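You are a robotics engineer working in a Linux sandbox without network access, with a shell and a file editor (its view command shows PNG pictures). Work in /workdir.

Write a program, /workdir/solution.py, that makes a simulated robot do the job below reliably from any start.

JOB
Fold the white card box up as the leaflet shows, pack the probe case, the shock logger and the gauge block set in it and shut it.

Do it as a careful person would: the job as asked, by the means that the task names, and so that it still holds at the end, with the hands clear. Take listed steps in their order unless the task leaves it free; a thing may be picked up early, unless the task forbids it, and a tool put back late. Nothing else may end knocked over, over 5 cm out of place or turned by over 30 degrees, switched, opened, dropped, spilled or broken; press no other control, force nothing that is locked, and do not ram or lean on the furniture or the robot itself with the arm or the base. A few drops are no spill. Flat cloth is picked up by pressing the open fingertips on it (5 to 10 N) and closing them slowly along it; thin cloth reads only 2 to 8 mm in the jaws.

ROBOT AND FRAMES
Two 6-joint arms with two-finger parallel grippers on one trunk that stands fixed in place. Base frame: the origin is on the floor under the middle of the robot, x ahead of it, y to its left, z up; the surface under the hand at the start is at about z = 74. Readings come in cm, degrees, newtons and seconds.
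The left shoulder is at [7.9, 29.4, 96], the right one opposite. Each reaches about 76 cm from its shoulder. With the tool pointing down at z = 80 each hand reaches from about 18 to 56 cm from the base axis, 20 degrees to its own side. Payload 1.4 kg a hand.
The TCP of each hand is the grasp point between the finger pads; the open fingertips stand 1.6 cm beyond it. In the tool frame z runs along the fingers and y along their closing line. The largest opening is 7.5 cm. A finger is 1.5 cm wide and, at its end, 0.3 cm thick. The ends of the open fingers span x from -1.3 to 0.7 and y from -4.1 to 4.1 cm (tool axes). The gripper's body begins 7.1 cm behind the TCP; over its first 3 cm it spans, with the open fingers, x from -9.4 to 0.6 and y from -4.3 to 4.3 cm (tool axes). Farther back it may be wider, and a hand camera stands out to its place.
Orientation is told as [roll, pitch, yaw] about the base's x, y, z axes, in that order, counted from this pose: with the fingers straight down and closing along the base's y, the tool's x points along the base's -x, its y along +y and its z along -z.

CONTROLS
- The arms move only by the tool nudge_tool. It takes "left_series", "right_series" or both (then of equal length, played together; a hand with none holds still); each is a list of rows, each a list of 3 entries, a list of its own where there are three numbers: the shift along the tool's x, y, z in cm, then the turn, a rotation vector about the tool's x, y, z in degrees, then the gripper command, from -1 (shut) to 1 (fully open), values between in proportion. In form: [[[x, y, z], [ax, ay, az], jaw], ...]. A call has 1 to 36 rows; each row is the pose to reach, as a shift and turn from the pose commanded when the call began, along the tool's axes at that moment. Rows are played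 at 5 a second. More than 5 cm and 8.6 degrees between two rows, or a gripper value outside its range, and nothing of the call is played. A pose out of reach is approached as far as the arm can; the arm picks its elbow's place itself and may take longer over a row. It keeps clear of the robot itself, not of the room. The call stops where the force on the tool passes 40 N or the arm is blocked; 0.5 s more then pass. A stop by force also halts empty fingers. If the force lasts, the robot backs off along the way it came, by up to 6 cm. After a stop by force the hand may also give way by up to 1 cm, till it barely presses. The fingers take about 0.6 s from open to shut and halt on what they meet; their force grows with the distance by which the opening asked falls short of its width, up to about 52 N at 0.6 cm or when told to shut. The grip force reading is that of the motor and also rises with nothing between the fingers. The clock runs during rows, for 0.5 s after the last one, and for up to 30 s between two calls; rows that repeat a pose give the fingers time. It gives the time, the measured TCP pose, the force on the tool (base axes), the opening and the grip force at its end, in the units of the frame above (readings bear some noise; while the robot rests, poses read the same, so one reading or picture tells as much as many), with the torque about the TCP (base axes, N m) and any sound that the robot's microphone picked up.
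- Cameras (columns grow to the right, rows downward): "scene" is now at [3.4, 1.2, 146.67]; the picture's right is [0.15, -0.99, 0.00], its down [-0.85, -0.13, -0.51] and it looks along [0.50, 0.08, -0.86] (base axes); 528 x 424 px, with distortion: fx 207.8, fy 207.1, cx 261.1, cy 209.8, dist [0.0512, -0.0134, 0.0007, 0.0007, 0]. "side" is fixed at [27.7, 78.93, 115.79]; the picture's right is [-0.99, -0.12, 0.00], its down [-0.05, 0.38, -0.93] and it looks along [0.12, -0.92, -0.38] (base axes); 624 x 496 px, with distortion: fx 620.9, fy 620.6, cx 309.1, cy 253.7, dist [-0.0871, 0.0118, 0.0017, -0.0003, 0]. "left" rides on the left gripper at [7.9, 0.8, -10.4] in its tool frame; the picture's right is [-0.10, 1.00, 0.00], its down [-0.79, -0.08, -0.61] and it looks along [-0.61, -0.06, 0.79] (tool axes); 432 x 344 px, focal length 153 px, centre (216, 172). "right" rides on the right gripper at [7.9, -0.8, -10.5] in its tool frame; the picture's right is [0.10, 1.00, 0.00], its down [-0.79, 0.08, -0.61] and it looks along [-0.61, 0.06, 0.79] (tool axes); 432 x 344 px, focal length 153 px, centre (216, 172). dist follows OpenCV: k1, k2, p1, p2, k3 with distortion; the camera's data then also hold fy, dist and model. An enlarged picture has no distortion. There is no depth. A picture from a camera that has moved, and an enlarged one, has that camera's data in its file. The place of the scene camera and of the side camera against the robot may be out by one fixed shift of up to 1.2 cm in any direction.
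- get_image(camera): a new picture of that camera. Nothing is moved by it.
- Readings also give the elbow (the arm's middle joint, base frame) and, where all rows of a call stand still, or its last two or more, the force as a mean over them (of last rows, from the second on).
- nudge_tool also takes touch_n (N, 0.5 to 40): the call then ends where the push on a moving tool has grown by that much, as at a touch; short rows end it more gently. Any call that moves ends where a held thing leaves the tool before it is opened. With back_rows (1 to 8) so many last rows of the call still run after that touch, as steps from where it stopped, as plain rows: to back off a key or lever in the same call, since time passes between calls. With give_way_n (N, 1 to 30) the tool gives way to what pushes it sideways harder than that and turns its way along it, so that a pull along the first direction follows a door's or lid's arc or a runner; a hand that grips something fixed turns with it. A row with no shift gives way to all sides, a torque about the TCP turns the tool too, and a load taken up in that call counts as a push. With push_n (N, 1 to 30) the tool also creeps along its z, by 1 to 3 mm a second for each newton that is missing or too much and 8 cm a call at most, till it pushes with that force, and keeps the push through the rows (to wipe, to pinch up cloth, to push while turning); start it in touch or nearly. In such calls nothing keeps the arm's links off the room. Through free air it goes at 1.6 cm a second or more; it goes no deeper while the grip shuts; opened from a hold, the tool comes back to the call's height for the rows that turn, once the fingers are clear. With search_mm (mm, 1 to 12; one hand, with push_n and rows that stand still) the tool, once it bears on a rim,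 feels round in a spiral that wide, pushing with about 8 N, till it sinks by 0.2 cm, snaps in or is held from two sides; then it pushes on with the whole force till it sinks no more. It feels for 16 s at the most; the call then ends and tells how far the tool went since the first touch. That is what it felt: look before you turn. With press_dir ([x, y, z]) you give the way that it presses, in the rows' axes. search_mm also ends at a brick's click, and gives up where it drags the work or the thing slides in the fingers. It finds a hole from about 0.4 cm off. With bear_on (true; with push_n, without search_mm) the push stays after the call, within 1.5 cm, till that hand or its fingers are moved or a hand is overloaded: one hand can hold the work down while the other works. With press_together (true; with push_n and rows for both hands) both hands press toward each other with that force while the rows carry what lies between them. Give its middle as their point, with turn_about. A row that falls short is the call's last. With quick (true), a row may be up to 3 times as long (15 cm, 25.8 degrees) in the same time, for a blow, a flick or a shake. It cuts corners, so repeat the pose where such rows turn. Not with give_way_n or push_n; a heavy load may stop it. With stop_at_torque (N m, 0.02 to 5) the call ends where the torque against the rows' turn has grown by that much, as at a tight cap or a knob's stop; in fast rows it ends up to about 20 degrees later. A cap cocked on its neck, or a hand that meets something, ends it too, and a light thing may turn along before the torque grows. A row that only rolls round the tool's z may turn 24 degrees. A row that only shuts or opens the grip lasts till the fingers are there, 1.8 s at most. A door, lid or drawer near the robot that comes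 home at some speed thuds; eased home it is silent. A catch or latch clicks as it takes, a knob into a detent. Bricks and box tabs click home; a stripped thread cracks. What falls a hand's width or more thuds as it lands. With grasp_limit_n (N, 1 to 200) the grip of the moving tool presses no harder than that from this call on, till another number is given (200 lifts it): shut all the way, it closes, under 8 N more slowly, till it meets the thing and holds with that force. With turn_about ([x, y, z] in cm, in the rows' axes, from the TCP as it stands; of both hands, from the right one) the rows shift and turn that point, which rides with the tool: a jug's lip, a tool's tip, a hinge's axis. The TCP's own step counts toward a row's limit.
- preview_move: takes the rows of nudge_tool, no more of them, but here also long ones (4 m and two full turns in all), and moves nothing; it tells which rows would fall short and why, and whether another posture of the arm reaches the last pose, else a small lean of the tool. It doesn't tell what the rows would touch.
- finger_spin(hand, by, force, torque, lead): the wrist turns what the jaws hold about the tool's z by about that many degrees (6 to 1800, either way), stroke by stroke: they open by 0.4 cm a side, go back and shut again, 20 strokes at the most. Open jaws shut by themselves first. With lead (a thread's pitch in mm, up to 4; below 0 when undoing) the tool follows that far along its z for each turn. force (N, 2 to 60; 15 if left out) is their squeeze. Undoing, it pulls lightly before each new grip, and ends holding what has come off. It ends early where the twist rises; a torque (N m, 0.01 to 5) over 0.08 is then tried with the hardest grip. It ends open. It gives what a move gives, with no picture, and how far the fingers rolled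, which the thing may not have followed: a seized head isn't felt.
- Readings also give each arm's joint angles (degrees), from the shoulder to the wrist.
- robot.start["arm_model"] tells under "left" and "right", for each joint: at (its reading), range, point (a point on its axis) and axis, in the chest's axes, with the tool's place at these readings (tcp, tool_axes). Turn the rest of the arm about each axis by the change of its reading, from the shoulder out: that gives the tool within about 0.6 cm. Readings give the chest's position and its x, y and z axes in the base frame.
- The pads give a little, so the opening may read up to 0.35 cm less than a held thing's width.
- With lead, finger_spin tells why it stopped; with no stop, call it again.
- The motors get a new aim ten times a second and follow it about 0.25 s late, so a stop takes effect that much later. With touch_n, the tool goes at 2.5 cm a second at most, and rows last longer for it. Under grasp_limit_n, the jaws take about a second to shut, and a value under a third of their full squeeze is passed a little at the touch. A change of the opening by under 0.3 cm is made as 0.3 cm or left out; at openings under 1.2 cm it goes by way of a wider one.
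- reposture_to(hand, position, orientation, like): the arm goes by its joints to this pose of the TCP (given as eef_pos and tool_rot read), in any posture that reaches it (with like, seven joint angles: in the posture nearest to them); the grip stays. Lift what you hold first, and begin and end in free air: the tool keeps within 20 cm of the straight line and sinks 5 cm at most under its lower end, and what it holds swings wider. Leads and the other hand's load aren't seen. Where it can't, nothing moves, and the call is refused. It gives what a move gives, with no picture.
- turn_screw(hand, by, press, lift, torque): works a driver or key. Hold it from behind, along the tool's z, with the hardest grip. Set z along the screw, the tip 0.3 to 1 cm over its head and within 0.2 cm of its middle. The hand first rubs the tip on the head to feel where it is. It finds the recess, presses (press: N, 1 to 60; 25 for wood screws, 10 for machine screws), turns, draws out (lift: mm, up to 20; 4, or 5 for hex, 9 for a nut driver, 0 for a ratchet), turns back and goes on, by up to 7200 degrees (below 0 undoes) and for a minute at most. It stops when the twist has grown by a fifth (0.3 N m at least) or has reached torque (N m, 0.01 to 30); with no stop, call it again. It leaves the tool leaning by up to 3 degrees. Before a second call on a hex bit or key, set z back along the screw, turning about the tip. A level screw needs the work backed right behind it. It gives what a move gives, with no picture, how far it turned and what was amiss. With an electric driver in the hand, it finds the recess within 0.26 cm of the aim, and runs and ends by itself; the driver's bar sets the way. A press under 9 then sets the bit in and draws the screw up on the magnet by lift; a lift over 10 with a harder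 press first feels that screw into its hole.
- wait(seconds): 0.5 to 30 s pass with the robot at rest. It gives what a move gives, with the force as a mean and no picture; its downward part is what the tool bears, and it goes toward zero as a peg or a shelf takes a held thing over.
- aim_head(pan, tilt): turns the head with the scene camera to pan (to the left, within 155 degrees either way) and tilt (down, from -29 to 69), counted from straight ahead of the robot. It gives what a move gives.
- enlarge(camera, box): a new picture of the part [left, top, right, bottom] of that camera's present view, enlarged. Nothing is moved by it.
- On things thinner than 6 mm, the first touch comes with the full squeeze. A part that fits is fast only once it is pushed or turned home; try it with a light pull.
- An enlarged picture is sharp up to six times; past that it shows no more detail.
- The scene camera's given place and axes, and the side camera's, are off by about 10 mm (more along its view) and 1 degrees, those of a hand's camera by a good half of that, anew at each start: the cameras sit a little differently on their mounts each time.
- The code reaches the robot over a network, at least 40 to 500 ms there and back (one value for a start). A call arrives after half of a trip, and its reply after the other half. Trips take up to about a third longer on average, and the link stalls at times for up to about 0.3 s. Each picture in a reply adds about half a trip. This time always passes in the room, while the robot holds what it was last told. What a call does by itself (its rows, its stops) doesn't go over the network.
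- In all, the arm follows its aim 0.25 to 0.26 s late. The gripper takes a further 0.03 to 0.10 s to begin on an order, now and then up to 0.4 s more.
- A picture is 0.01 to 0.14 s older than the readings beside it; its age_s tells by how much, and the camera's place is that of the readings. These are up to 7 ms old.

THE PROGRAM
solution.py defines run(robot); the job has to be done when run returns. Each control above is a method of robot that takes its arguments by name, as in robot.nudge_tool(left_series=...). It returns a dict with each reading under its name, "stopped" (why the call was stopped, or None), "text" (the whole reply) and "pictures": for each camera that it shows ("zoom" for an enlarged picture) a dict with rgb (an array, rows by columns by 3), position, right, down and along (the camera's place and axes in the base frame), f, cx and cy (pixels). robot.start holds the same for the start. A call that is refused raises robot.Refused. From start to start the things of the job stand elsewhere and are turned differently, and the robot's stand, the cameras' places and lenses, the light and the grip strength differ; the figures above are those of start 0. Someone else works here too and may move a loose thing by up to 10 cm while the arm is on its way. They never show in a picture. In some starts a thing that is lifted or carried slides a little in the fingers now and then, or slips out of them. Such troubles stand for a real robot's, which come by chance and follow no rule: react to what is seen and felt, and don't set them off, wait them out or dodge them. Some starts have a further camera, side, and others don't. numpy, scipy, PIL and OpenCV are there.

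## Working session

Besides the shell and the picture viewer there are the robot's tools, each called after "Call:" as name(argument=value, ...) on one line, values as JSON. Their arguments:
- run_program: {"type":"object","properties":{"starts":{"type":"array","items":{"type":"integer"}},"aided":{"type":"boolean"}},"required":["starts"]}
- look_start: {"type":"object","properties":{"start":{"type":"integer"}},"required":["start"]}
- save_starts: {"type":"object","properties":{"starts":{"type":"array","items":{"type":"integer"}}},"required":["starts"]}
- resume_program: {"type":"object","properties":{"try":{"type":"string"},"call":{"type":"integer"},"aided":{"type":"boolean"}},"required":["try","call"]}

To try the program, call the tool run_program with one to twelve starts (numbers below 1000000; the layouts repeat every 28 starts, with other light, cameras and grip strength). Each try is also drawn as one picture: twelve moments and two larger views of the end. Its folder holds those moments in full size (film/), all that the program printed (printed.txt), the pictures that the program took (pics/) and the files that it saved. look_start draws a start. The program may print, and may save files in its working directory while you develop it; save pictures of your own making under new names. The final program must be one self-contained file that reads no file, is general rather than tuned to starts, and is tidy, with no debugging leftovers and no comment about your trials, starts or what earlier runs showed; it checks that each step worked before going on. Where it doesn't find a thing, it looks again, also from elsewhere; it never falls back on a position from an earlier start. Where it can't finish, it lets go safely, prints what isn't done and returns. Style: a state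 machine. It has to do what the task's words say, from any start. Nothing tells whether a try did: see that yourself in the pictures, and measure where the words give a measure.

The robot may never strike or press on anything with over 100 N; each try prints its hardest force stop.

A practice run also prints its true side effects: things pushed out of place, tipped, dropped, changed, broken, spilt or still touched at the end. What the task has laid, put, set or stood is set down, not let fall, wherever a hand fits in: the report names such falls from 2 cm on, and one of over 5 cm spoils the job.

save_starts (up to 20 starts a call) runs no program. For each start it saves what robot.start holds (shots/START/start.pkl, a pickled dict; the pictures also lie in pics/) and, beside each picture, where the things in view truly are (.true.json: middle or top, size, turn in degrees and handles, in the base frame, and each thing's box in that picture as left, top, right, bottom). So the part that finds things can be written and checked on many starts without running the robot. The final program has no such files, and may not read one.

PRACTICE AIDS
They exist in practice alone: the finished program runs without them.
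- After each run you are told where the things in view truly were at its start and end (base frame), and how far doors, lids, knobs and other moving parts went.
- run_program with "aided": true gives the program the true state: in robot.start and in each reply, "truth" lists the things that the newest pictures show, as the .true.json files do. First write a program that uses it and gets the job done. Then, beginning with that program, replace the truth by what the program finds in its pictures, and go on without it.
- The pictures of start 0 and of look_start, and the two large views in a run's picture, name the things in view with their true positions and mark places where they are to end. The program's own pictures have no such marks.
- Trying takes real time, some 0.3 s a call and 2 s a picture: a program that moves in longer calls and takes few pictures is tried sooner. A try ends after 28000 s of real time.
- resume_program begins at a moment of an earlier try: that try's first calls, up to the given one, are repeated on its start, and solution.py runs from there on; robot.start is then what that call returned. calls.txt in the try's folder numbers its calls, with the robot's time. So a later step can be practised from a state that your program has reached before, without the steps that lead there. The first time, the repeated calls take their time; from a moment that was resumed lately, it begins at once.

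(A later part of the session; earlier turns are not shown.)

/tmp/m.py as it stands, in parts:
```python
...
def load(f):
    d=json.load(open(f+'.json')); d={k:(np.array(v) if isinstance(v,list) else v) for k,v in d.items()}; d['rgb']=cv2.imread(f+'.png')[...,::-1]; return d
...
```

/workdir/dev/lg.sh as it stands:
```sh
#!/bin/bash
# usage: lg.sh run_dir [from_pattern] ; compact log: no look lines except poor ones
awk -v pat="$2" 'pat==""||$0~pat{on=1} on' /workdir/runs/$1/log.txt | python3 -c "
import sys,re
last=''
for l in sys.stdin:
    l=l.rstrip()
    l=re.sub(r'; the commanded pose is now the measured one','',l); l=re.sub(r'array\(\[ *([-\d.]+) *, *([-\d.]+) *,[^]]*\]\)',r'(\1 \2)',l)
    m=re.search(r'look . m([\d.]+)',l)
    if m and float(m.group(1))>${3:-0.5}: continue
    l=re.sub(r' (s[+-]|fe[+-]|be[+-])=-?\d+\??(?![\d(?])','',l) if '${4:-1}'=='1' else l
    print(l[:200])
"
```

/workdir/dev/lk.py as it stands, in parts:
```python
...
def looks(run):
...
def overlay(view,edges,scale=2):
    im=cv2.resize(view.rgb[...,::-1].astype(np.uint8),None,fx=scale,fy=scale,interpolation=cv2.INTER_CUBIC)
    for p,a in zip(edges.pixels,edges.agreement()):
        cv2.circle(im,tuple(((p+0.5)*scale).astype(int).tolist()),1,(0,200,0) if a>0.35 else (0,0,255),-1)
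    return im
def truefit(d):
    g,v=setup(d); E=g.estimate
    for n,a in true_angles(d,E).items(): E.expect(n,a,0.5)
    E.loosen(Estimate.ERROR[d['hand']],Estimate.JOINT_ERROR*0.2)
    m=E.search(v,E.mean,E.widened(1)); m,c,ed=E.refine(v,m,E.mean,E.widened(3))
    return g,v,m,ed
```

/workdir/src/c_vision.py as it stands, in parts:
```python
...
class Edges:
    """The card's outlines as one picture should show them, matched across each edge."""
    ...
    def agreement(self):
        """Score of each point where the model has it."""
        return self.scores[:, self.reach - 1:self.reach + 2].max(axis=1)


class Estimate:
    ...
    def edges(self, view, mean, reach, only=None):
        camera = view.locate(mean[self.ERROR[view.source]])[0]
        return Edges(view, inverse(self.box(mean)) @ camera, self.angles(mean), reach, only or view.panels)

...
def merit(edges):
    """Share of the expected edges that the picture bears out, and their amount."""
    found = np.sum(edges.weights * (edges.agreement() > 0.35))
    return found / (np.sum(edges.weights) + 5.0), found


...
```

Call:
run_program(starts=[0,16,18,9], aided=true)

```text
start 0: the program ran to its end; ended at 1175 s after 483 calls; force stops 0; side effects: none; picture: runs/085_start0/film.png
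truly, at the start (base frame, cm): white card box middle [39.1, -13.5, 74.1], turned 180.0 degrees; probe case middle [40.9, 23.1, 75.4], turned -91.0 degrees; white card box inside top [39.1, -13.7, 74.3], turned 180.0 degrees; shock logger middle [33.2, 22.9, 75.4], turned -84.0 degrees; gauge block set middle [48.6, 23.4, 75.3], turned -86.0 degrees; white card box right front ear middle [27.6, -2.6, 74.1], turned to -0.0 degrees (shut 90.0, open 0.0); white card box right side middle [27.5, -13.4, 74.1], turned to 0.0 degrees (shut 90.0, open 0.0); white card box front wall middle [39.2, -2.9, 74.1], turned to -0.0 degrees (shut 90.0, open 0.0); white card box wall top middle [39.2, -0.1, 74.1], turned to -0.0 degrees (shut 90.0, open 0.0); goods tray middle [40.9, 23.1, 74.5], turned -88.0 degrees; white card box inner wall middle [39.2, 2.7, 74.1], turned to 0.0 degrees (shut 90.0, open 0.0); white card box right back ear middle [27.4, -24.0, 74.1], turned to 0.0 degrees (shut 90.0, open 0.0); white card box back wall middle [39.0, -24.1, 74.1], turned to -0.0 degrees (shut 90.0, open 0.0); white card box left front ear middle [50.8, -2.8, 74.1], turned to -0.0 degrees (shut 90.0, open 0.0); white card box left side middle [50.7, -13.6, 74.1], turned to 0.0 degrees (shut 90.0, open 0.0); white card box right lid wing middle [28.3, -34.4, 74.1], turned to 0.0 degrees (shut 90.0, open 0.0)
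truly, at the end (base frame, cm): white card box middle [40.1, -11.1, 74.1], turned 179.0 degrees; probe case middle [39.6, -10.9, 75.3], turned -91.0 degrees; white card box inside top [40.1, -11.3, 74.3], turned 179.0 degrees; shock logger middle [34.7, -10.5, 75.3], turned -90.0 degrees; gauge block set middle [45.0, -10.8, 75.2], turned -90.0 degrees; white card box lid flap middle [39.6, -35.0, 87.8], turned to 71.6 degrees (shut 90.0, open 0.0); white card box right lid wing middle [31.3, -28.5, 83.0], turned to 100.5 degrees (shut 90.0, open 0.0); white card box lid middle [39.7, -29.5, 81.3], turned to 4.7 degrees (shut 90.0, open 0.0); goods tray middle [40.9, 23.1, 74.5], turned -88.0 degrees; white card box left lid wing middle [48.1, -28.8, 83.0], turned to 98.5 degrees (shut 90.0, open 0.0)
truly, parts that move: white card box right front ear turns from 90 (shut) to 0 (open) degrees: -0 at the start, -29.5 to 153.2 on the way, 89.6 at the end; white card box right side turns from 90 (shut) to 0 (open) degrees: 0 at the start, 0 to 148.8 on the way, 89 at the end; white card box front wall turns from 90 (shut) to 0 (open) degrees: -0 at the start, -0.1 to 90.9 on the way, 89.5 at the end; white card box wall top turns from 90 (shut) to 0 (open) degrees: -0 at the start, -0.4 to 98.2 on the way, 82.8 at the end; white card box inner wall turns from 90 (shut) to 0 (open) degrees: 0 at the start, -1.3 to 109.4 on the way, 96.3 at the end; white card box right back ear turns from 90 (shut) to 0 (open) degrees: 0 at the start, -30.1 to 154.3 on the way, 91.8 at the end; white card box back wall turns from 90 (shut) to 0 (open) degrees: -0 at the start, -0.3 to 90.5 on the way, 32.1 at the end; white card box left front ear turns from 90 (shut) to 0 (open) degrees: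 -0 at the start, -44.7 to 152.2 on the way, 89.6 at the end
Could not recover: the box is not where it was.
Could not recover: the box is not where it was.
Could not recover: the box is not where it was.
Not done from this step on: shut (the left hand was held up on its way).

start 16: the program ran to its end; ended at 585 s after 248 calls; force stops 0; side effects: none; picture: runs/085_start16/film.png
truly, at the start (base frame, cm): white card box middle [32.5, -22.8, 74.1], turned -174.0 degrees; probe case middle [31.3, 12.7, 75.4], turned -97.0 degrees; white card box inside top [32.6, -23.0, 74.3], turned -174.0 degrees; shock logger middle [23.6, 13.2, 75.4], turned -90.0 degrees; gauge block set middle [39.0, 12.2, 75.3], turned -92.0 degrees; white card box front wall middle [31.5, -12.2, 74.1], turned to -0.0 degrees (shut 90.0, open 0.0); white card box wall top middle [31.2, -9.4, 74.1], turned to -0.0 degrees (shut 90.0, open 0.0); white card box left side middle [44.1, -21.7, 74.1], turned to 0.0 degrees (shut 90.0, open 0.0); goods tray middle [31.3, 12.7, 74.5], turned -94.0 degrees; white card box left front ear middle [43.0, -11.0, 74.1], turned to -0.0 degrees (shut 90.0, open 0.0); white card box inner wall middle [31.0, -6.7, 74.1], turned to 0.0 degrees (shut 90.0, open 0.0); white card box right side middle [21.0, -23.9, 74.1], turned to 0.0 degrees (shut 90.0, open 0.0); white card box back wall middle [33.6, -33.4, 74.1], turned to -0.0 degrees (shut 90.0, open 0.0); white card box right front ear middle [19.9, -13.2, 74.1], turned to -0.0 degrees (shut 90.0, open 0.0); white card box left back ear middle [45.1, -32.2, 74.1], turned to 0.0 degrees (shut 90.0, open 0.0); white card box right back ear middle [22.0, -34.4, 74.1], turned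 to 0.0 degrees (shut 90.0, open 0.0)
truly, at the end (base frame, cm): white card box middle [38.3, -17.9, 74.1], turned 174.0 degrees; probe case middle [31.3, 12.7, 75.4], turned -97.0 degrees; white card box inside top [38.2, -18.1, 74.3], turned 174.0 degrees; shock logger middle [23.6, 13.2, 75.4], turned -90.0 degrees; gauge block set middle [39.0, 12.2, 75.3], turned -92.0 degrees; white card box right lid wing middle [25.6, -37.8, 74.2], turned to 0.0 degrees (shut 90.0, open 0.0); white card box lid flap middle [35.2, -48.1, 74.2], turned to 0.0 degrees (shut 90.0, open 0.0); white card box lid middle [36.2, -38.5, 74.2], turned to -0.0 degrees (shut 90.0, open 0.0); white card box right back ear middle [27.4, -27.4, 76.6], turned to -13.4 degrees (shut 90.0, open 0.0); white card box left lid wing middle [46.7, -39.9, 74.2], turned to 0.1 degrees (shut 90.0, open 0.0); white card box back wall middle [37.2, -28.5, 74.2], turned to 0.0 degrees (shut 90.0, open 0.0); goods tray middle [31.3, 12.7, 74.5], turned -94.0 degrees
truly, parts that move: white card box front wall turns from 90 (shut) to 0 (open) degrees: -0 at the start, -0.1 to 90.6 on the way, 50.1 at the end; white card box wall top turns from 90 (shut) to 0 (open) degrees: -0 at the start, -0.3 to 82.1 on the way, 45.1 at the end; white card box left side turns from 90 (shut) to 0 (open) degrees: 0 at the start, 0 to 156 on the way, 88.9 at the end; white card box left front ear turns from 90 (shut) to 0 (open) degrees: -0 at the start, -54.8 to 146.1 on the way, 87.1 at the end; white card box inner wall turns from 90 (shut) to 0 (open) degrees: 0 at the start, -0.1 to 14 on the way, 3 at the end; white card box right side turns from 90 (shut) to 0 (open) degrees: 0 at the start, 0 to 148.6 on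 the way, 88.5 at the end; white card box back wall turns from 90 (shut) to 0 (open) degrees: -0 at the start, -0.3 to 0.2 on the way, 0 at the end; white card box right front ear turns from 90 (shut) to 0 (open) degrees: -0 at the start, -29 to 152.2 on the way, 90.1 at the end
Could not recover: the box is not where it was.
Could not recover: the box is not where it was.
Could not recover: the box is not where it was.
Not done from this step on: raise front wall (the front wall stays down).

start 18: the program ran to its end; ended at 1077 s after 440 calls; force stops 2, the hardest at 40 N; side effects: none; picture: runs/085_start18/film.png
truly, at the start (base frame, cm): white card box middle [41.5, -14.2, 74.1], turned -150.0 degrees; probe case middle [47.4, 23.0, 75.4], turned -100.0 degrees; white card box inside top [41.5, -14.3, 74.3], turned -150.0 degrees; shock logger middle [39.8, 23.9, 75.4], turned -93.0 degrees; gauge block set middle [55.1, 22.0, 75.3], turned -95.0 degrees; white card box right front ear middle [26.1, -10.6, 74.1], turned to -0.0 degrees (shut 90.0, open 0.0); white card box right side middle [31.4, -19.9, 74.1], turned to 0.0 degrees (shut 90.0, open 0.0); white card box front wall middle [36.2, -4.9, 74.1], turned to -0.0 degrees (shut 90.0, open 0.0); white card box wall top middle [34.8, -2.5, 74.1], turned to -0.0 degrees (shut 90.0, open 0.0); white card box inner wall middle [33.4, -0.1, 74.1], turned to 0.0 degrees (shut 90.0, open 0.0); white card box right back ear middle [36.7, -29.1, 74.1], turned to 0.0 degrees (shut 90.0, open 0.0); white card box back wall middle [46.7, -23.4, 74.1], turned to -0.0 degrees (shut 90.0, open 0.0); white card box left front ear middle [46.2, 0.9, 74.1], turned to -0.0 degrees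 (shut 90.0, open 0.0); white card box left side middle [51.5, -8.4, 74.1], turned to 0.0 degrees (shut 90.0, open 0.0); white card box left back ear middle [56.8, -17.6, 74.1], turned to 0.0 degrees (shut 90.0, open 0.0); white card box right lid wing middle [42.7, -37.7, 74.1], turned to 0.0 degrees (shut 90.0, open 0.0)
truly, at the end (base frame, cm): white card box middle [40.6, -12.4, 74.1], turned 176.0 degrees; probe case middle [40.6, -12.3, 75.3], turned -94.0 degrees; white card box inside top [40.6, -12.6, 74.3], turned 176.0 degrees; shock logger middle [35.5, -11.7, 75.3], turned -94.0 degrees; gauge block set middle [45.7, -12.3, 75.2], turned -93.0 degrees; white card box lid flap middle [38.9, -36.7, 87.4], turned to 71.3 degrees (shut 90.0, open 0.0); white card box right lid wing middle [30.6, -29.6, 82.8], turned to 88.9 degrees (shut 90.0, open 0.0); white card box lid middle [39.3, -31.0, 81.1], turned to 3.9 degrees (shut 90.0, open 0.0); white card box left lid wing middle [47.8, -30.8, 82.8], turned to 95.3 degrees (shut 90.0, open 0.0); goods tray middle [47.4, 23.0, 74.5], turned -97.0 degrees
truly, parts that move: white card box right front ear turns from 90 (shut) to 0 (open) degrees: -0 at the start, -31.6 to 151 on the way, 89.6 at the end; white card box right side turns from 90 (shut) to 0 (open) degrees: 0 at the start, 0 to 149.3 on the way, 88.8 at the end; white card box front wall turns from 90 (shut) to 0 (open) degrees: -0 at the start, -0.2 to 90.5 on the way, 89.5 at the end; white card box wall top turns from 90 (shut) to 0 (open) degrees: -0 at the start, -0.4 to 98.2 on the way, 81.9 at the end; white card box inner wall turns from 90 (shut) to 0 (open) degrees: 0 at the start, -1.1 to 108.7 on the way, 97.1 at the end; white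 card box right back ear turns from 90 (shut) to 0 (open) degrees: 0 at the start, -32.1 to 155.7 on the way, 92.7 at the end; white card box back wall turns from 90 (shut) to 0 (open) degrees: -0 at the start, -0.4 to 90.5 on the way, 43.5 at the end; white card box left front ear turns from 90 (shut) to 0 (open) degrees: -0 at the start, -43.5 to 155.2 on the way, 89.6 at the end
Could not recover: the box is not where it was.
Could not recover: the right hand was held up on its way.
Could not recover: the right hand was held up on its way.
Not done from this step on: shut (the box is not where it was).

start 9: the program ran to its end; ended at 1065 s after 495 calls; force stops 1, the hardest at 40 N; side effects: none; picture: runs/085_start9/film.png
truly, at the start (base frame, cm): white card box middle [41.5, -11.7, 74.1], turned 163.0 degrees; probe case middle [36.8, 23.8, 75.4], turned -79.0 degrees; white card box inside top [41.5, -11.8, 74.3], turned 163.0 degrees; shock logger middle [29.3, 21.9, 75.4], turned -72.0 degrees; gauge block set middle [44.2, 25.7, 75.3], turned -74.0 degrees; white card box right side middle [30.4, -8.3, 74.1], turned to 0.0 degrees (shut 90.0, open 0.0); white card box right front ear middle [33.6, 2.0, 74.1], turned to -0.0 degrees (shut 90.0, open 0.0); white card box right back ear middle [27.3, -18.4, 74.1], turned to 0.0 degrees (shut 90.0, open 0.0); goods tray middle [36.8, 23.8, 74.5], turned -76.0 degrees; white card box front wall middle [44.6, -1.5, 74.1], turned to -0.0 degrees (shut 90.0, open 0.0); white card box wall top middle [45.4, 1.1, 74.1], turned to -0.0 degrees (shut 90.0, open 0.0); white card box back wall middle [38.4, -21.8, 74.1], turned to -0.0 degrees (shut 90.0, open 0.0); white card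 box inner wall middle [46.3, 3.8, 74.1], turned to -0.0 degrees (shut 90.0, open 0.0); white card box right lid wing middle [25.2, -28.7, 74.1], turned to 0.0 degrees (shut 90.0, open 0.0); white card box left side middle [52.6, -15.1, 74.1], turned to 0.0 degrees (shut 90.0, open 0.0); white card box lid middle [35.4, -31.5, 74.1], turned to 0.0 degrees (shut 90.0, open 0.0)
truly, at the end (base frame, cm): white card box middle [40.8, -11.9, 74.1], turned 178.0 degrees; probe case middle [40.4, -11.7, 75.3], turned -92.0 degrees; white card box inside top [40.8, -12.1, 74.3], turned 178.0 degrees; shock logger middle [35.5, -11.5, 75.3], turned -91.0 degrees; gauge block set middle [45.8, -11.7, 75.2], turned -90.0 degrees; white card box lid flap middle [40.1, -36.9, 86.7], turned to 68.5 degrees (shut 90.0, open 0.0); white card box right lid wing middle [31.7, -29.8, 82.4], turned to 93.3 degrees (shut 90.0, open 0.0); goods tray middle [36.8, 23.8, 74.5], turned -76.0 degrees; white card box lid middle [40.2, -30.8, 80.7], turned to 1.4 degrees (shut 90.0, open 0.0); white card box left lid wing middle [48.9, -30.3, 82.4], turned to 92.9 degrees (shut 90.0, open 0.0)
truly, parts that move: white card box right side turns from 90 (shut) to 0 (open) degrees: 0 at the start, 0 to 149.6 on the way, 88.8 at the end; white card box right front ear turns from 90 (shut) to 0 (open) degrees: -0 at the start, -32.6 to 155.3 on the way, 89.6 at the end; white card box right back ear turns from 90 (shut) to 0 (open) degrees: 0 at the start, -33.1 to 159.7 on the way, 95.1 at the end; white card box front wall turns from 90 (shut) to 0 (open) degrees: -0 at the start, -0.2 to 90.6 on the way, 89.4 at the end; white card box wall top turns from 90 (shut) to 0 (open) degrees: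 -0 at the start, -0.3 to 98.2 on the way, 83 at the end; white card box back wall turns from 90 (shut) to 0 (open) degrees: -0 at the start, -0.7 to 90.6 on the way, 30.5 at the end; white card box inner wall turns from 90 (shut) to 0 (open) degrees: -0 at the start, -0.1 to 104.1 on the way, 96.1 at the end; white card box right lid wing turns from 90 (shut) to 0 (open) degrees: 0 at the start, 0 to 157.9 on the way, 93.3 at the end
Could not recover: the box is not where it was.
Could not recover: the box is not where it was.
Could not recover: the box is not where it was.
Not done from this step on: shut (the box is not where it was).
```

```bash
cd /workdir; dev/lg.sh 085_start0 "squeezed" 0.6 | cut -c1-200 | sed 's/ F=90 T=8[0-9] I=9[0-9]//; s/ F=89 T=8[0-9] I=9[0-9]//' | grep -v "place "
```

```text
514 #213 squeezed: l [7.9 1.9 1.9] [7.1 1.9 1.9] w0.8 g52 F[ 3 -1 -1] r [-5.3  2.7  0.5] [-5.2 -3.3  0.5] w6.0 g0 F[-1 -1 20]  F=90(51) T=71(41) I=109(5) fe+=90(99) fe-=90(93)
518 #215 loose: l [9.4 1.9 1.6] [7.5 1.8 1.6] w1.9 g2 F[-5 -2 -1] r [-5.2  2.7  0.5] [-5.2 -3.3  0.5] w6.0 g0 F[-1 -1 21]  F=90(51) T=79(41) I=101(5) fe+=90(99) fe-=90(93)
   >> #216 heard: click, click
522 #217 drawn: l [9.6 2.3 0.4] [7.7 2.3 0.4] w1.9 g2 F[-5 -1  8] r [-5.2  2.7  0.5] [-5.2 -3.3  0.5] w6.0 g1 F[-1 -1 20]  F=90(51) T=83(41) I=98(5) fe+=90(99) fe-=90(93)
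== checkpoint fold_back_ears call 219 t 529 real 650
553 #227 back ear+: l [ 8.3 -0.5  1.9] [ 7.4 -0.5  1.9] w0.8 g52 F[-1  0  7] r [-3.7  6.3  1.1] [-3.7  6.3  1.1] w0.0 g40 F[-1 -2 -1] (94) be+=154(-13)
587 #235 back ear-: l [ 8.3 -0.6  1.9] [ 7.5 -0.6  1.9] w0.8 g52 F[-1 -1  6] r [-3.6 -7.1  0.9] [-3.6 -7.1  0.9] w0.0 g40 F[-1  2  0] (93) be-=150(-23)
== checkpoint fold_wings_and_flap call 239 t 608 real 762
710 #283 crushed: l [ 2.3 -3.1  0.3] [2.3 2.8 0.3] w6.0 g0 F[ 1  2 18] r [-21.5   5.7   1.3] [-21.5  -1.7   0.6] w7.5 g1 F[-1  6  3]  w+=161(74)
   >> #300 stopped in row 7 (right hand): the arm was blocked (hand on something outside)
   >> #315 stopped in row 9 (right hand): the arm was blocked
830 #333 crushed: l [ 2.7 -3.3  0.3] [2.4 2.6 0.3] w6.0 g0 F[ 0  0 17] r [-22.1   1.3   0.3] [-22.1  -6.1   0.9] w7.5 g0 F[ 1 -6  8]  w+=101 w-=165(76)
== checkpoint raise_back_wall call 361 t 900 real 1169
953 #380 lid lifted: l [ 2.3 -3.3  0.4] [2.4 2.7 0.4] w6.0 g0 F[ 3  3 18] r [-22.1   2.5  15.2] [-22.3   2.5  15.3] w0.2 g22 F[-2  4 -2] (93) L=13(0) fl=69 w+=101 w-=99?
973 #389 back up: l [ 2.3 -3.2  0.4] [2.3 2.8 0.4] w6.0 g0 F[ 3  3 18] r [-4.   2.5 17.4] [-4.   2.5 17.4] w0.0 g40 F[-2 -1  1] (93) B=90(10) L=19(0) fl=70 w+=101 w-=99?
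== checkpoint pack call 393 t 991 real 1300
   goods gauge block set [48.6, 23.4, 75.3] -86.0 0 err (array([-0.3,  0.8]), 0)
   goods gauge block set [48.6, 23.4, 75.3] -86.0 0 err (array([-0.2,  0. ]), -1)
   goods gauge block set [48.6, 23.4, 75.3] -86.0 0 err (array([-0.2,  0.1]), -1)
1007 #401 look l m0.59 box 39.6 -11.1 y90 t0 (+0.5 +0.1 +0)|(93) B=44(87) L=7?(4) fl=70? w+=101? w-=98
1012 #403 put: l [ 0.3 -8.   1.2] [ 0.3 -3.5  1.2] w4.5 g38 F[-3 -5  1] (93) B=44(87) L=7?(4) fl=70? w+=101? w-=98
   goods gauge block set [45.0, -10.6, 75.2] -90.0 0 err (array([ 0.4, -0.5]), -1)
   goods shock logger [33.2, 22.9, 75.4] -84.0 0 err (array([-0.2,  0.8]), -1)
   goods shock logger [34.8, 25.4, 75.4] -86.0 0 err (array([-0.1, -0.1]), 0)
   goods shock logger [34.8, 25.4, 75.4] -86.0 0 err (array([-0.2, -0.1]), 0)
1031 #413 look l m0.43 box 40.1 -10.9 y89 t0 (+0.4 +0.1 -1)|(93) B=43(87) L=7?(4) fl=70? w+=100 w-=98?
1037 #415 put: l [0.4 2.6 1.3] [0.4 6.8 1.3] w4.2 g35 F[3 1 3] (93) B=43(87) L=7?(4) fl=70? w+=100 w-=98?
   goods shock logger [34.8, -10.2, 75.3] -91.0 0 err (array([ 0.3, -0.3]), 0)
   goods probe case [40.9, 23.1, 75.4] -91.0 0 err (array([-0.2,  0.9]), -4)
   goods probe case [40.9, 23.1, 75.4] -91.0 0 err (array([-0.3, -0.1]), 0)
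   goods probe case [40.9, 23.1, 75.4] -91.0 0 err (array([-0.3, -0.2]), 0)
1061 #427 put: l [ 0.1 -1.7  1.2] [0.1 1.6 1.2] w3.4 g36 F[4 4 4] (92) B=43(86) L=7(4) fl=70? w+=100? w-=98?
   goods probe case [39.5, -10.7, 75.3] -91.0 0 err (array([ 0.2, -1.4]), 0)
== checkpoint shut call 430 t 1064 real 1395
1079 #435 look l m0.51 box 39.9 -10.8 y89 t0 (-9.9 +0.2 +1)|(92) B=43?(86) L=8(4) fl=103(71) w+=100 w-=98?
   >> #436 left hand out of reach, approached as far as the arm can: row 11 (row 11: the arm would meet the robot's body; short by 0.6 cm and 0.0 degrees)
1092 #438 ajar: l [8.8 9.2 2.4] [6.  9.2 5.2] w4.0 g0 F[-1 -1  0] r [ 1.2 11.9 10.1] [ 1.2 11.9 10.1] w0.0 g40 F[ 0  2 -1] (92) B=31(86) L=8?(4) fl=103?(71) w+=100 w-=98?
   >> #439 left hand out of reach, approached as far as the arm can: row 1 (row 1: the arm would meet the robot's body; short by 0.4 cm and 3.0 degrees)
1096 #441 flap in: l [8.4 9.  3.1] [6.5 9.  5. ] w2.6 g0 F[1 1 1] r [ 2.2 12.3  6.3] [ 2.2 12.3  6.3] w0.0 g40 F[-1  0  1] (92) B=32(86) L=8?(4) fl=103?(71) w+=100 w-=98?
   >> #442 left hand out of reach, approached as far as the arm can: row 2 (row 2: the arm would meet the robot's body; short by 0.4 cm and 5.0 degrees)
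1100 #444 lid down: l [8.3 9.2 3.4] [6.8 9.2 5. ] w2.1 g0 F[1 0 0] r [ 2.3 12.8  4.3] [ 2.3 12.8  4.3] w0.0 g39 F[-1  0  0] (92) B=32(86) L=8?(4) fl=103?(71) w+=100 w-=98?
   >> #449 left hand out of reach, approached as far as the arm can: row 1 (row 1: the arm would meet the robot's body; short by 2.6 cm and 0.0 degrees)
1117 #450 TROUBLE the left hand was held up on its way: l [8.9 9.5 3.5] [6.8 9.5 5.7] w3.0 g0 F[-1  0 -3] (92) B=32(86) L=8?(4) fl=103?(71) w+=100 w-=98?
1126 #455 survey [ 40.4 -24.8  20. ] 0.51
1131 #458 look r m0.22 box 40.1 -11.1 y89 t0 (+0.3 -13.7 -69)| F=90? T=83 I=96(92) B=32(86) L=5 fl=72 w+=100 w-=98
1135 #460 look r m0.25 box 40.1 -11.1 y89 t0 (+0.3 -13.7 -69)| F=90? T=83 I=96(92) B=32(86) L=5 fl=72 w+=100 w-=98
1140 #462 look r m0.28 box 40.1 -11.1 y89 t0 (+0.3 -13.7 -69)| F=90? T=83 I=96(92) B=32(86) L=5 fl=72 w+=100 w-=98
1147 #466 survey [ 40.  -24.4  20. ] 0.50
1162 #476 survey [ 40.  -24.4  20. ] 0.51
real 1538 t 1174
```

```bash
cd /workdir; for s in 18 9; do echo "--- $s"; dev/lg.sh 085_start$s "" 0.6 | grep "TROUBLE\|>>\|again\|tell\|told\|drawn\|look\|goods\|survey" | cut -c1-200 | sed 's/ F=90 T=8[0-9] I=9[0-9]//; s/ F=89 T=8[0-9] I=9[0-9]//' | grep -v "held thing left"; done; echo 16;  dev/lg.sh 085_start16 "lifted" 0.9 | cut -c1-170 | head
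```

```text
--- 18
5 #4 survey [ 42.4 -14.4 119. ] 0.94
   >> #29 stopped in row 9 (right hand): the force on the tool passed its limit at 40 N (the readings are from after the stop)
   >> #37 stopped in row 9 (right hand): the force on the tool passed its limit at 40 N (the readings are from after the stop)
495 #200 tell [0.56 0.46 0.31]: l [20.   2.6  7.4] [14.1  2.5 12. ] w7.5 g0 F[ 1  2 -1] r [-5.2  2.5  0.6] [-5.1 -3.5  0.6] w6.0 g0 F[-2  1 22]  F=50 T=44(40) I=2(5) fe-=93(101)
   told box 39.8 -11.4 y89 t0 (+0.7 -0.1 +0)| F=50 T=44(40) I=2(5) fe-=93(101)
   >> #225 heard: click, click
539 #226 drawn: l [9.4 1.9 0.7] [7.5 1.9 0.7] w1.9 g2 F[-4 -1  9] r [-5.4  2.3  0.6] [-5.3 -3.7  0.6] w6.0 g0 F[-1  0 22]  F=90(51) T=82(40) I=98(5) fe-=90(101)
   >> #300 stopped in row 7 (right hand): the arm was blocked (hand on something outside)
   >> #308 stopped in row 9 (right hand): the arm was blocked (hand on something outside)
   >> #317 stopped in row 7 (right hand): the arm was blocked
   goods gauge block set [55.1, 22.0, 75.3] -95.0 0 err (array([ 1.9, -0.7]), -6)
   goods gauge block set [55.1, 22.0, 75.3] -95.0 0 err (array([-0.3,  0.4]), -1)
   goods gauge block set [55.1, 22.0, 75.3] -95.0 0 err (array([-0.2,  0.4]), 0)
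944 #382 look l m0.51 box 40.0 -12.7 y88 t0 (+0.6 +0.5 +1)|(93) B=43(90) L=7? fl=72? w+=89? w-=95
   goods gauge block set [45.6, -12.3, 75.2] -93.0 0 err (array([0.3, 0.1]), 1)
   goods shock logger [39.8, 23.9, 75.4] -93.0 0 err (array([ 1.7, -0.5]), -2)
   goods shock logger [39.8, 23.9, 75.4] -93.0 0 err (array([-0.3,  0.4]), 1)
   goods shock logger [39.8, 23.9, 75.4] -93.0 0 err (array([-0.2,  0.4]), 0)
968 #394 look l m0.45 box 40.6 -12.5 y86 t0 (+0.4 +0.6 +1)|(93) B=42(90) L=7? fl=72? w+=89 w-=95?
   goods shock logger [35.5, -11.7, 75.3] -94.0 0 err (array([0.3, 0.3]), 1)
   goods probe case [47.4, 23.0, 75.4] -100.0 0 err (array([ 1.8, -0.6]), -4)
   goods probe case [47.4, 23.0, 75.4] -100.0 0 err (array([-0.5,  0.3]), 0)
   goods probe case [47.4, 23.0, 75.4] -100.0 0 err (array([-0.4,  0.4]), 0)
   goods probe case [40.6, -12.4, 75.3] -94.0 0 err (array([ 0.3, -0.5]), 0)
1015 #416 look l m0.35 box 40.6 -12.4 y86 t0 (+0.5 +0.8 +1)| F=90(93) T=82(86) I=97(92) B=42?(89) L=8(4) fl=114(73) w+=89 w-=95
1015 #417 TROUBLE the box is not where it was: l [9.5 0.  5.6] [ 6.6 -0.   8.5] w4.0 g0 F[0 0 0] r [-7.   2.4 15. ] [-7.   2.4 15. ] w0.0 g42 F[-1  0  1]  F=90(93) T=82(86) I=97(92) B=42?(89) L=8(4) f
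1026 #422 survey [46.  23.6 80. ] 0.60
1034 #425 look r m0.05 box 40.6 -12.4 y86 t0 (+5.4 +36.0 -6)| F=90(93) T=82(86) I=97(92) B=44?(89) L=4? fl=71? w+=89? w-=95?
1037 #427 look r m0.03 box 40.6 -12.4 y86 t0 (+5.4 +36.0 -6)| F=90(93) T=82(86) I=97(92) B=44?(89) L=4? fl=71? w+=89? w-=95?
1041 #429 look r m0.14 box 40.6 -12.4 y86 t0 (+5.4 +36.0 -6)| F=90(93) T=82(86) I=97(92) B=44?(89) L=4? fl=71? w+=89? w-=95?
1049 #433 survey [46.  23.6 80. ] 0.60
   >> #434 right hand out of reach, approached as far as the arm can: row 27 (row 27: the arm is stretched; short by 1.0 cm and 1.0 degrees)
1063 #438 survey [46.  23.6 80. ] 0.60
   >> #439 right hand out of reach, approached as far as the arm can: row 26 (row 26: the arm is stretched; short by 0.4 cm and 0.0 degrees)
--- 9
4 #4 survey [ 41.6 -13.6  71. ] 0.74
   >> #167 stopped in row 7 (right hand): the arm was blocked (hand on something outside)
458 #207 tell [0.59 0.5  0.51]: l [20.9  3.5  7.3] [14.9  3.4 12. ] w7.5 g0 F[-1  1 -1] r [-4.5  3.4  0.5] [-4.3 -2.6  0.4] w6.0 g0 F[-2  1 20]  F=50 T=41 I=4 fe-=92(98)
   told box 40.3 -13.1 y89 t0 (+0.1 +0.8 +1)| F=50 T=41 I=4 fe-=92(98)
   >> #234 heard: click, click
502 #235 drawn: l [10.1  2.9  0.6] [8.2 2.9 0.6] w1.9 g2 F[-4 -1  8] r [-4.6  3.3  0.4] [-4.5 -2.7  0.4] w6.0 g0 F[-1  0 21]  F=90(51) T=83(40) I=97(4) fe+=90(95) fe-=90(98)
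   >> #317 stopped in row 1 (left hand): the force on the tool passed its limit at 40 N (the readings are from after the stop)
   >> #339 stopped in row 9 (right hand): the arm was blocked (hand on something outside)
   goods gauge block set [44.2, 25.7, 75.3] -74.0 0 err (array([ 0.7, -1. ]), -2)
   goods gauge block set [44.2, 25.7, 75.3] -74.0 0 err (array([-1.3,  0.6]), -1)
   goods gauge block set [44.2, 25.7, 75.3] -74.0 0 err (array([-1.4,  0.6]), -1)
942 #425 look l m0.60 box 40.5 -12.0 y88 t0 (-0.2 +0.7 +1)| B=43(89) L=4? fl=67? w+=93? w-=93
   goods gauge block set [45.9, -11.7, 75.2] -91.0 0 err (array([-0.3,  0.1]), 0)
   goods shock logger [29.3, 21.9, 75.4] -72.0 0 err (array([ 0.2, -0.8]), 0)
   goods shock logger [29.3, 21.9, 75.4] -72.0 0 err (array([-1.4,  0.3]), 0)
   goods shock logger [29.3, 21.9, 75.4] -72.0 0 err (array([-1.5,  0.1]), 0)
962 #437 look l m0.48 box 40.9 -11.9 y88 t0 (-0.1 +0.5 +1)| B=42(89) L=4? fl=67? w+=93 w-=93?
   goods shock logger [35.5, -11.6, 75.3] -91.0 0 err (array([-0.3,  0.2]), 1)
   goods probe case [36.8, 23.8, 75.4] -79.0 0 err (array([ 0.4, -0.9]), -1)
   goods probe case [36.8, 23.8, 75.4] -79.0 0 err (array([-1.5,  0.3]), 0)
   goods probe case [36.8, 23.8, 75.4] -79.0 0 err (array([-1.6,  0.1]), 0)
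   goods probe case [40.4, -11.7, 75.3] -92.0 0 err (array([-0.3, -0.8]), 1)
1004 #459 look l m0.31 box 40.8 -11.9 y88 t0 (-0.3 +0.5 +1)| B=42?(89) L=6 fl=110(68) w+=93 w-=93?
1004 #460 TROUBLE the box is not where it was: l [9.2 0.9 5.5] [6.4 0.9 8.3] w4.0 g0 F[-1  0  3] r [-7.8  3.1 15.1] [-7.8  3.1 15.1] w0.0 g45 F[-1  0  1]  B=42?(89) L=6 fl=110(68) w+=93
1015 #465 survey [ 43.6 -34.8  20. ] 0.52
1018 #468 look r m0.24 box 40.8 -11.9 y88 t0 (+2.8 -22.9 -68)| F=89? T=83 I=96 B=30(89) L=1 fl=68 w+=93 w-=93
1021 #470 look r m0.38 box 40.8 -11.9 y88 t0 (+2.8 -22.9 -68)| F=89? T=83 I=96? B=30(89) L=1 fl=68 w+=93 w-=93
1025 #472 look r m0.24 box 40.8 -11.9 y88 t0 (+2.8 -22.9 -68)| F=89? T=83 I=96? B=30(89) L=1 fl=68 w+=93 w-=93
1031 #476 survey [ 43.6 -34.8  20. ] 0.52
1035 #479 look r m0.31 box 40.8 -11.9 y88 t0 (+2.8 -22.9 -68)| F=89? T=83 I=96 B=30(89) L=1 fl=68 w+=93 w-=93
1038 #481 look r m0.26 box 40.8 -11.9 y88 t0 (+2.8 -22.9 -68)| F=89? T=83 I=96? B=30(89) L=1 fl=68 w+=93 w-=93
1042 #483 look r m0.29 box 40.8 -11.9 y88 t0 (+2.8 -22.9 -68)| F=89? T=83 I=96? B=30(89) L=1 fl=68 w+=93 w-=93
1048 #487 survey [ 43.6 -34.8  20. ] 0.52
1052 #490 look r m0.21 box 40.8 -11.9 y88 t0 (+2.8 -22.9 -68)| F=89? T=83 I=96 B=30(89) L=1 fl=68 w+=93 w-=93
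1055 #492 look r m0.26 box 40.8 -11.9 y88 t0 (+2.8 -22.9 -68)| F=89? T=83 I=96? B=30(89) L=1 fl=68 w+=93 w-=93
1059 #494 look r m0.31 box 40.8 -11.9 y88 t0 (+2.8 -22.9 -68)| F=89? T=83 I=96? B=30(89) L=1 fl=68 w+=93 w-=93
16
521 #210 lifted: l [4.7 2.5 5.4] [4.7 2.5 5.4] w0.0 g38 F[2 0 6] r [-5.4  3.   0.7] [-5.4 -2.9  0.6] w6.0 g0 F[-3  1 22]  F=90(0) T=82(23) I=10(0) fe+=90(98)
528 #215 tell [0.44 0.42 0.47]: l [20.   2.7  7.1] [14.1  2.7 11.7] w7.5 g0 F[0 0 0] r [-5.4  3.   0.7] [-5.4 -2.9  0.6] w6.0 g0 F[-2  1 22]  F=51(2) T=45(24) I=3 fe+=90(
   told box 37.9 -18.0 y84 t0 (+0.1 +0.1 +0)| F=51(2) T=45(24) I=3 fe+=90(98)
528 #216 TROUBLE the front wall stays down: l [20.   2.7  7.1] [14.1  2.7 11.7] w7.5 g0 F[0 0 0] r [-5.4  3.   0.7] [-5.4 -2.9  0.6] w6.0 g0 F[-2  1 22]  F=51(2) T=45(24)
542 #221 survey [ 41.2 -18.8  83. ] 0.73
557 #231 survey [ 41.2 -18.8  83. ] 0.73
571 #241 survey [ 41.2 -18.8  83. ] 0.73
real 710 t 584
```

```bash
cd /workdir; cat > /tmp/t.py <<'E'
exec(open('/workdir/dev/lk.py').read())
np.set_printoptions(precision=2,suppress=True)
ims=[]
for run,n in (('085_start16',215),('085_start0',393),('085_start0',413),('085_start18',416)):
    L=looks(run); d=[d for d in L if d['n']<=n and d['unknown']!='goods'][-1]; g,v,m,ed=truefit(d); print(d['n'],merit(ed)); ims.append(overlay(v,ed))
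cv2.imwrite('/tmp/a.png',np.vstack([np.hstack(ims[:2]),np.hstack(ims[2:])]))
E
python3 /tmp/t.py
```

```text
214 (np.float64(0.4309323277231136), np.float64(89.2090023197998))
393 (np.float64(0.8321306797926845), np.float64(220.9455807209015))
413 (np.float64(0.5600539421607066), np.float64(136.55479979515076))
416 (np.float64(0.6362757760958265), np.float64(188.75719872188733))
```

View /tmp/a.png

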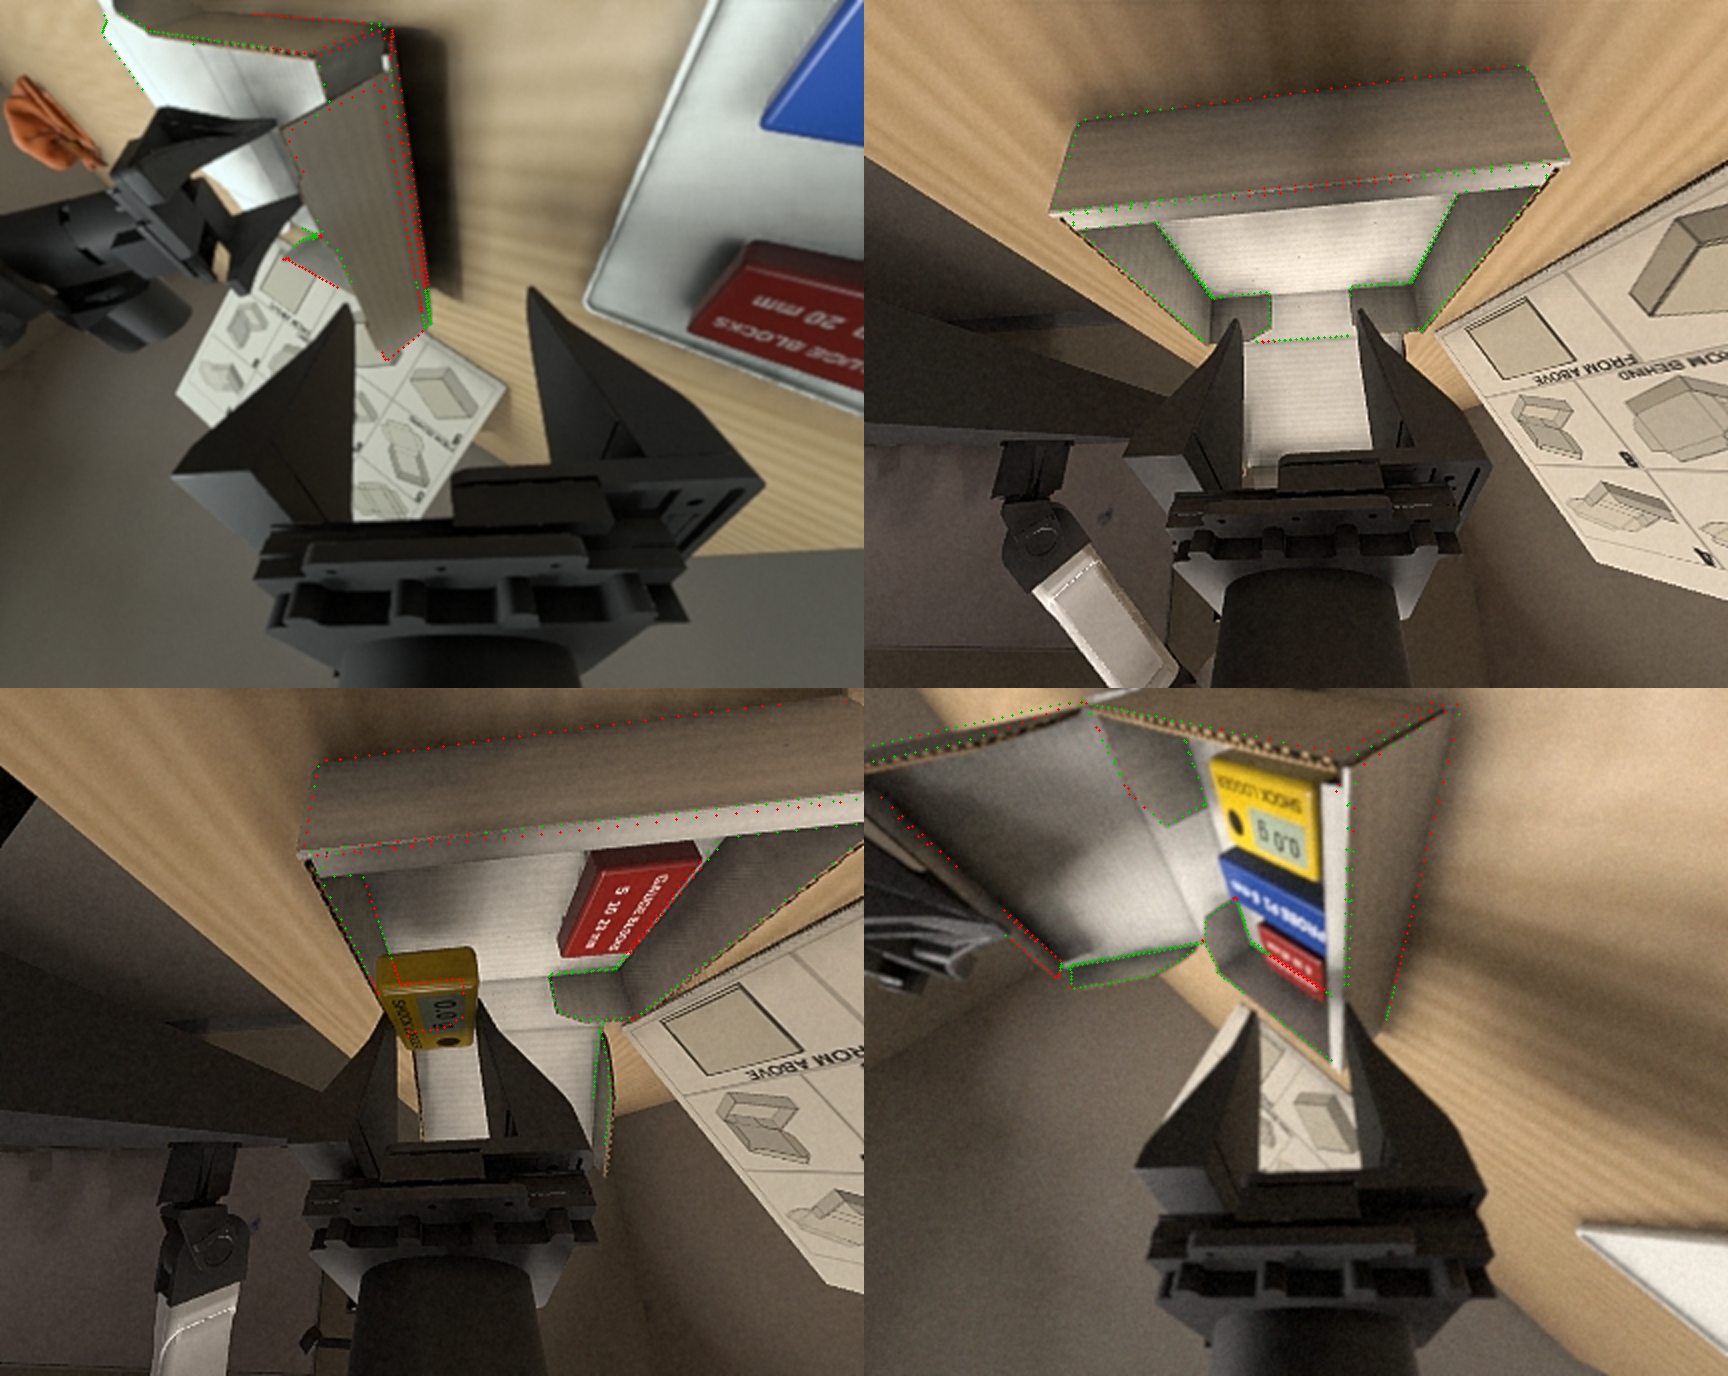

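```bash
cd /workdir; cat > /tmp/t.py <<'E'
exec(open('/workdir/dev/lk.py').read())
_m=Edges.match
def match(s,v,p): s.pattern=p.copy(); _m(s,v,p)
Edges.match=match
out=[]
for run in sys.argv[2:]:
    L=[d for d in looks(run) if d['unknown']!='goods' and d['n']<(395 if run[-1]=='8' else 430)]
    L=[d for d in L if d['mean'][5:17].max()>60][::2]
    for d in L:
        g,v,m,ed=truefit(d)
        if not len(ed.names): continue
        sh=[ed.scores[:,ed.reach-1:ed.reach+2].max(1)]
        m2=m.copy(); m2[:2]+=(1.3,-1.1); e2=g.estimate.edges(v,m2,3)
        out.append((run,d['n'],d['by'][-2:],ed.pattern,ed.weights,ed.agreement(),ed.names,e2.pattern if len(e2.names) else None,e2.weights,e2.agreement()))
pickle.dump(out,open(sys.argv[1],'wb'))
E
export OMP_NUM_THREADS=1 OPENBLAS_NUM_THREADS=1; (python3 /tmp/t.py /tmp/s1.pkl 085_start0 085_start16 & python3 /tmp/t.py /tmp/s2.pkl 085_start18 085_start9; wait)
cat > /tmp/t2.py <<'E'
import pickle,numpy as np
D=pickle.load(open('/tmp/s1.pkl','rb'))+pickle.load(open('/tmp/s2.pkl','rb'))
def cls(t):
    b,c=t
    if abs(b+0.38)<0.04 and abs(c+0.8)<0.04: return 'wood'
    if b>-0.15: return 'white'
    if c>-0.25: return 'inner'
    if b<-0.95: return 'under'
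    if c<-0.7: return 'cut'
    return 'outer'
S={}
for r in D:
    for k,(P,W,A) in enumerate(((r[3],r[4],r[5]),r[7:10])):
        if P is None: continue
        for p,w,a in zip(P,W,A):
            key=tuple(sorted((cls(p[1]),cls(p[-2]))))+(('mid-dark',) if p[3:-3,0].min()<min(p[1,0],p[-2,0])-0.1 else ('mid-light',) if p[3:-3,0].max()>max(p[1,0],p[-2,0])+0.1 else ())
            s=S.setdefault(key,np.zeros((2,3))); s[k]+=(1,w,w*(a>0.35))
for k,s in sorted(S.items(),key=lambda x:-x[1][0,1])[:26]: print(k,int(s[0,0]),'w %.2f'%(s[0,1]/s[0,0]),'true %.2f false %.2f'%(s[0,2]/s[0,1],s[1,2]/max(s[1,1],1)))
print(np.percentile([np.sum(r[4]*(r[5]>0.35))/(r[4].sum()+5) for r in D],[0,5,10,25,50]))
E
python3 /tmp/t2.py
```

```text
('white', 'wood') 7726 w 0.99 true 0.98 false 0.20
('inner', 'white') 8834 w 0.67 true 0.97 false 0.07
('outer', 'white') 4442 w 0.99 true 0.85 false 0.17
('inner', 'wood') 2617 w 0.97 true 0.78 false 0.23
('outer', 'wood') 2354 w 0.68 true 0.53 false 0.06
('cut', 'inner', 'mid-dark') 1525 w 0.99 true 0.97 false 0.05
('inner', 'wood', 'mid-dark') 1386 w 0.99 true 0.90 false 0.03
('white', 'white', 'mid-dark') 1717 w 0.59 true 0.81 false 0.01
('white', 'wood', 'mid-dark') 574 w 1.00 true 0.98 false 0.02
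('cut', 'white', 'mid-dark') 497 w 1.00 true 0.96 false 0.05
('inner', 'outer') 948 w 0.52 true 0.41 false 0.25
('cut', 'white') 331 w 0.95 true 0.90 false 0.04
('outer', 'outer') 386 w 0.71 true 0.83 false 0.01
('cut', 'outer') 577 w 0.45 true 0.85 false 0.08
('inner', 'outer', 'mid-light') 301 w 0.86 true 0.65 false 0.05
('outer', 'wood', 'mid-dark') 242 w 0.77 true 0.81 false 0.00
('outer', 'wood', 'mid-light') 165 w 0.98 true 0.81 false 0.07
('outer', 'white', 'mid-dark') 128 w 0.95 true 0.83 false 0.11
('inner', 'white', 'mid-dark') 157 w 0.76 true 0.68 false 0.01
('cut', 'wood') 224 w 0.46 true 0.46 false 0.03
('inner', 'wood', 'mid-light') 102 w 1.00 true 0.95 false 0.03
('cut', 'inner') 90 w 0.96 true 0.95 false 0.00
('cut', 'outer', 'mid-light') 97 w 0.88 true 0.83 false 0.02
('outer', 'outer', 'mid-light') 169 w 0.46 true 0.58 false 0.05
('cut', 'inner', 'mid-light') 52 w 0.95 true 0.58 false 0.04
('outer', 'outer', 'mid-dark') 68 w 0.70 true 0.86 false 0.00
[0.62615879 0.66194715 0.75517608 0.8046565  0.88144998]
```

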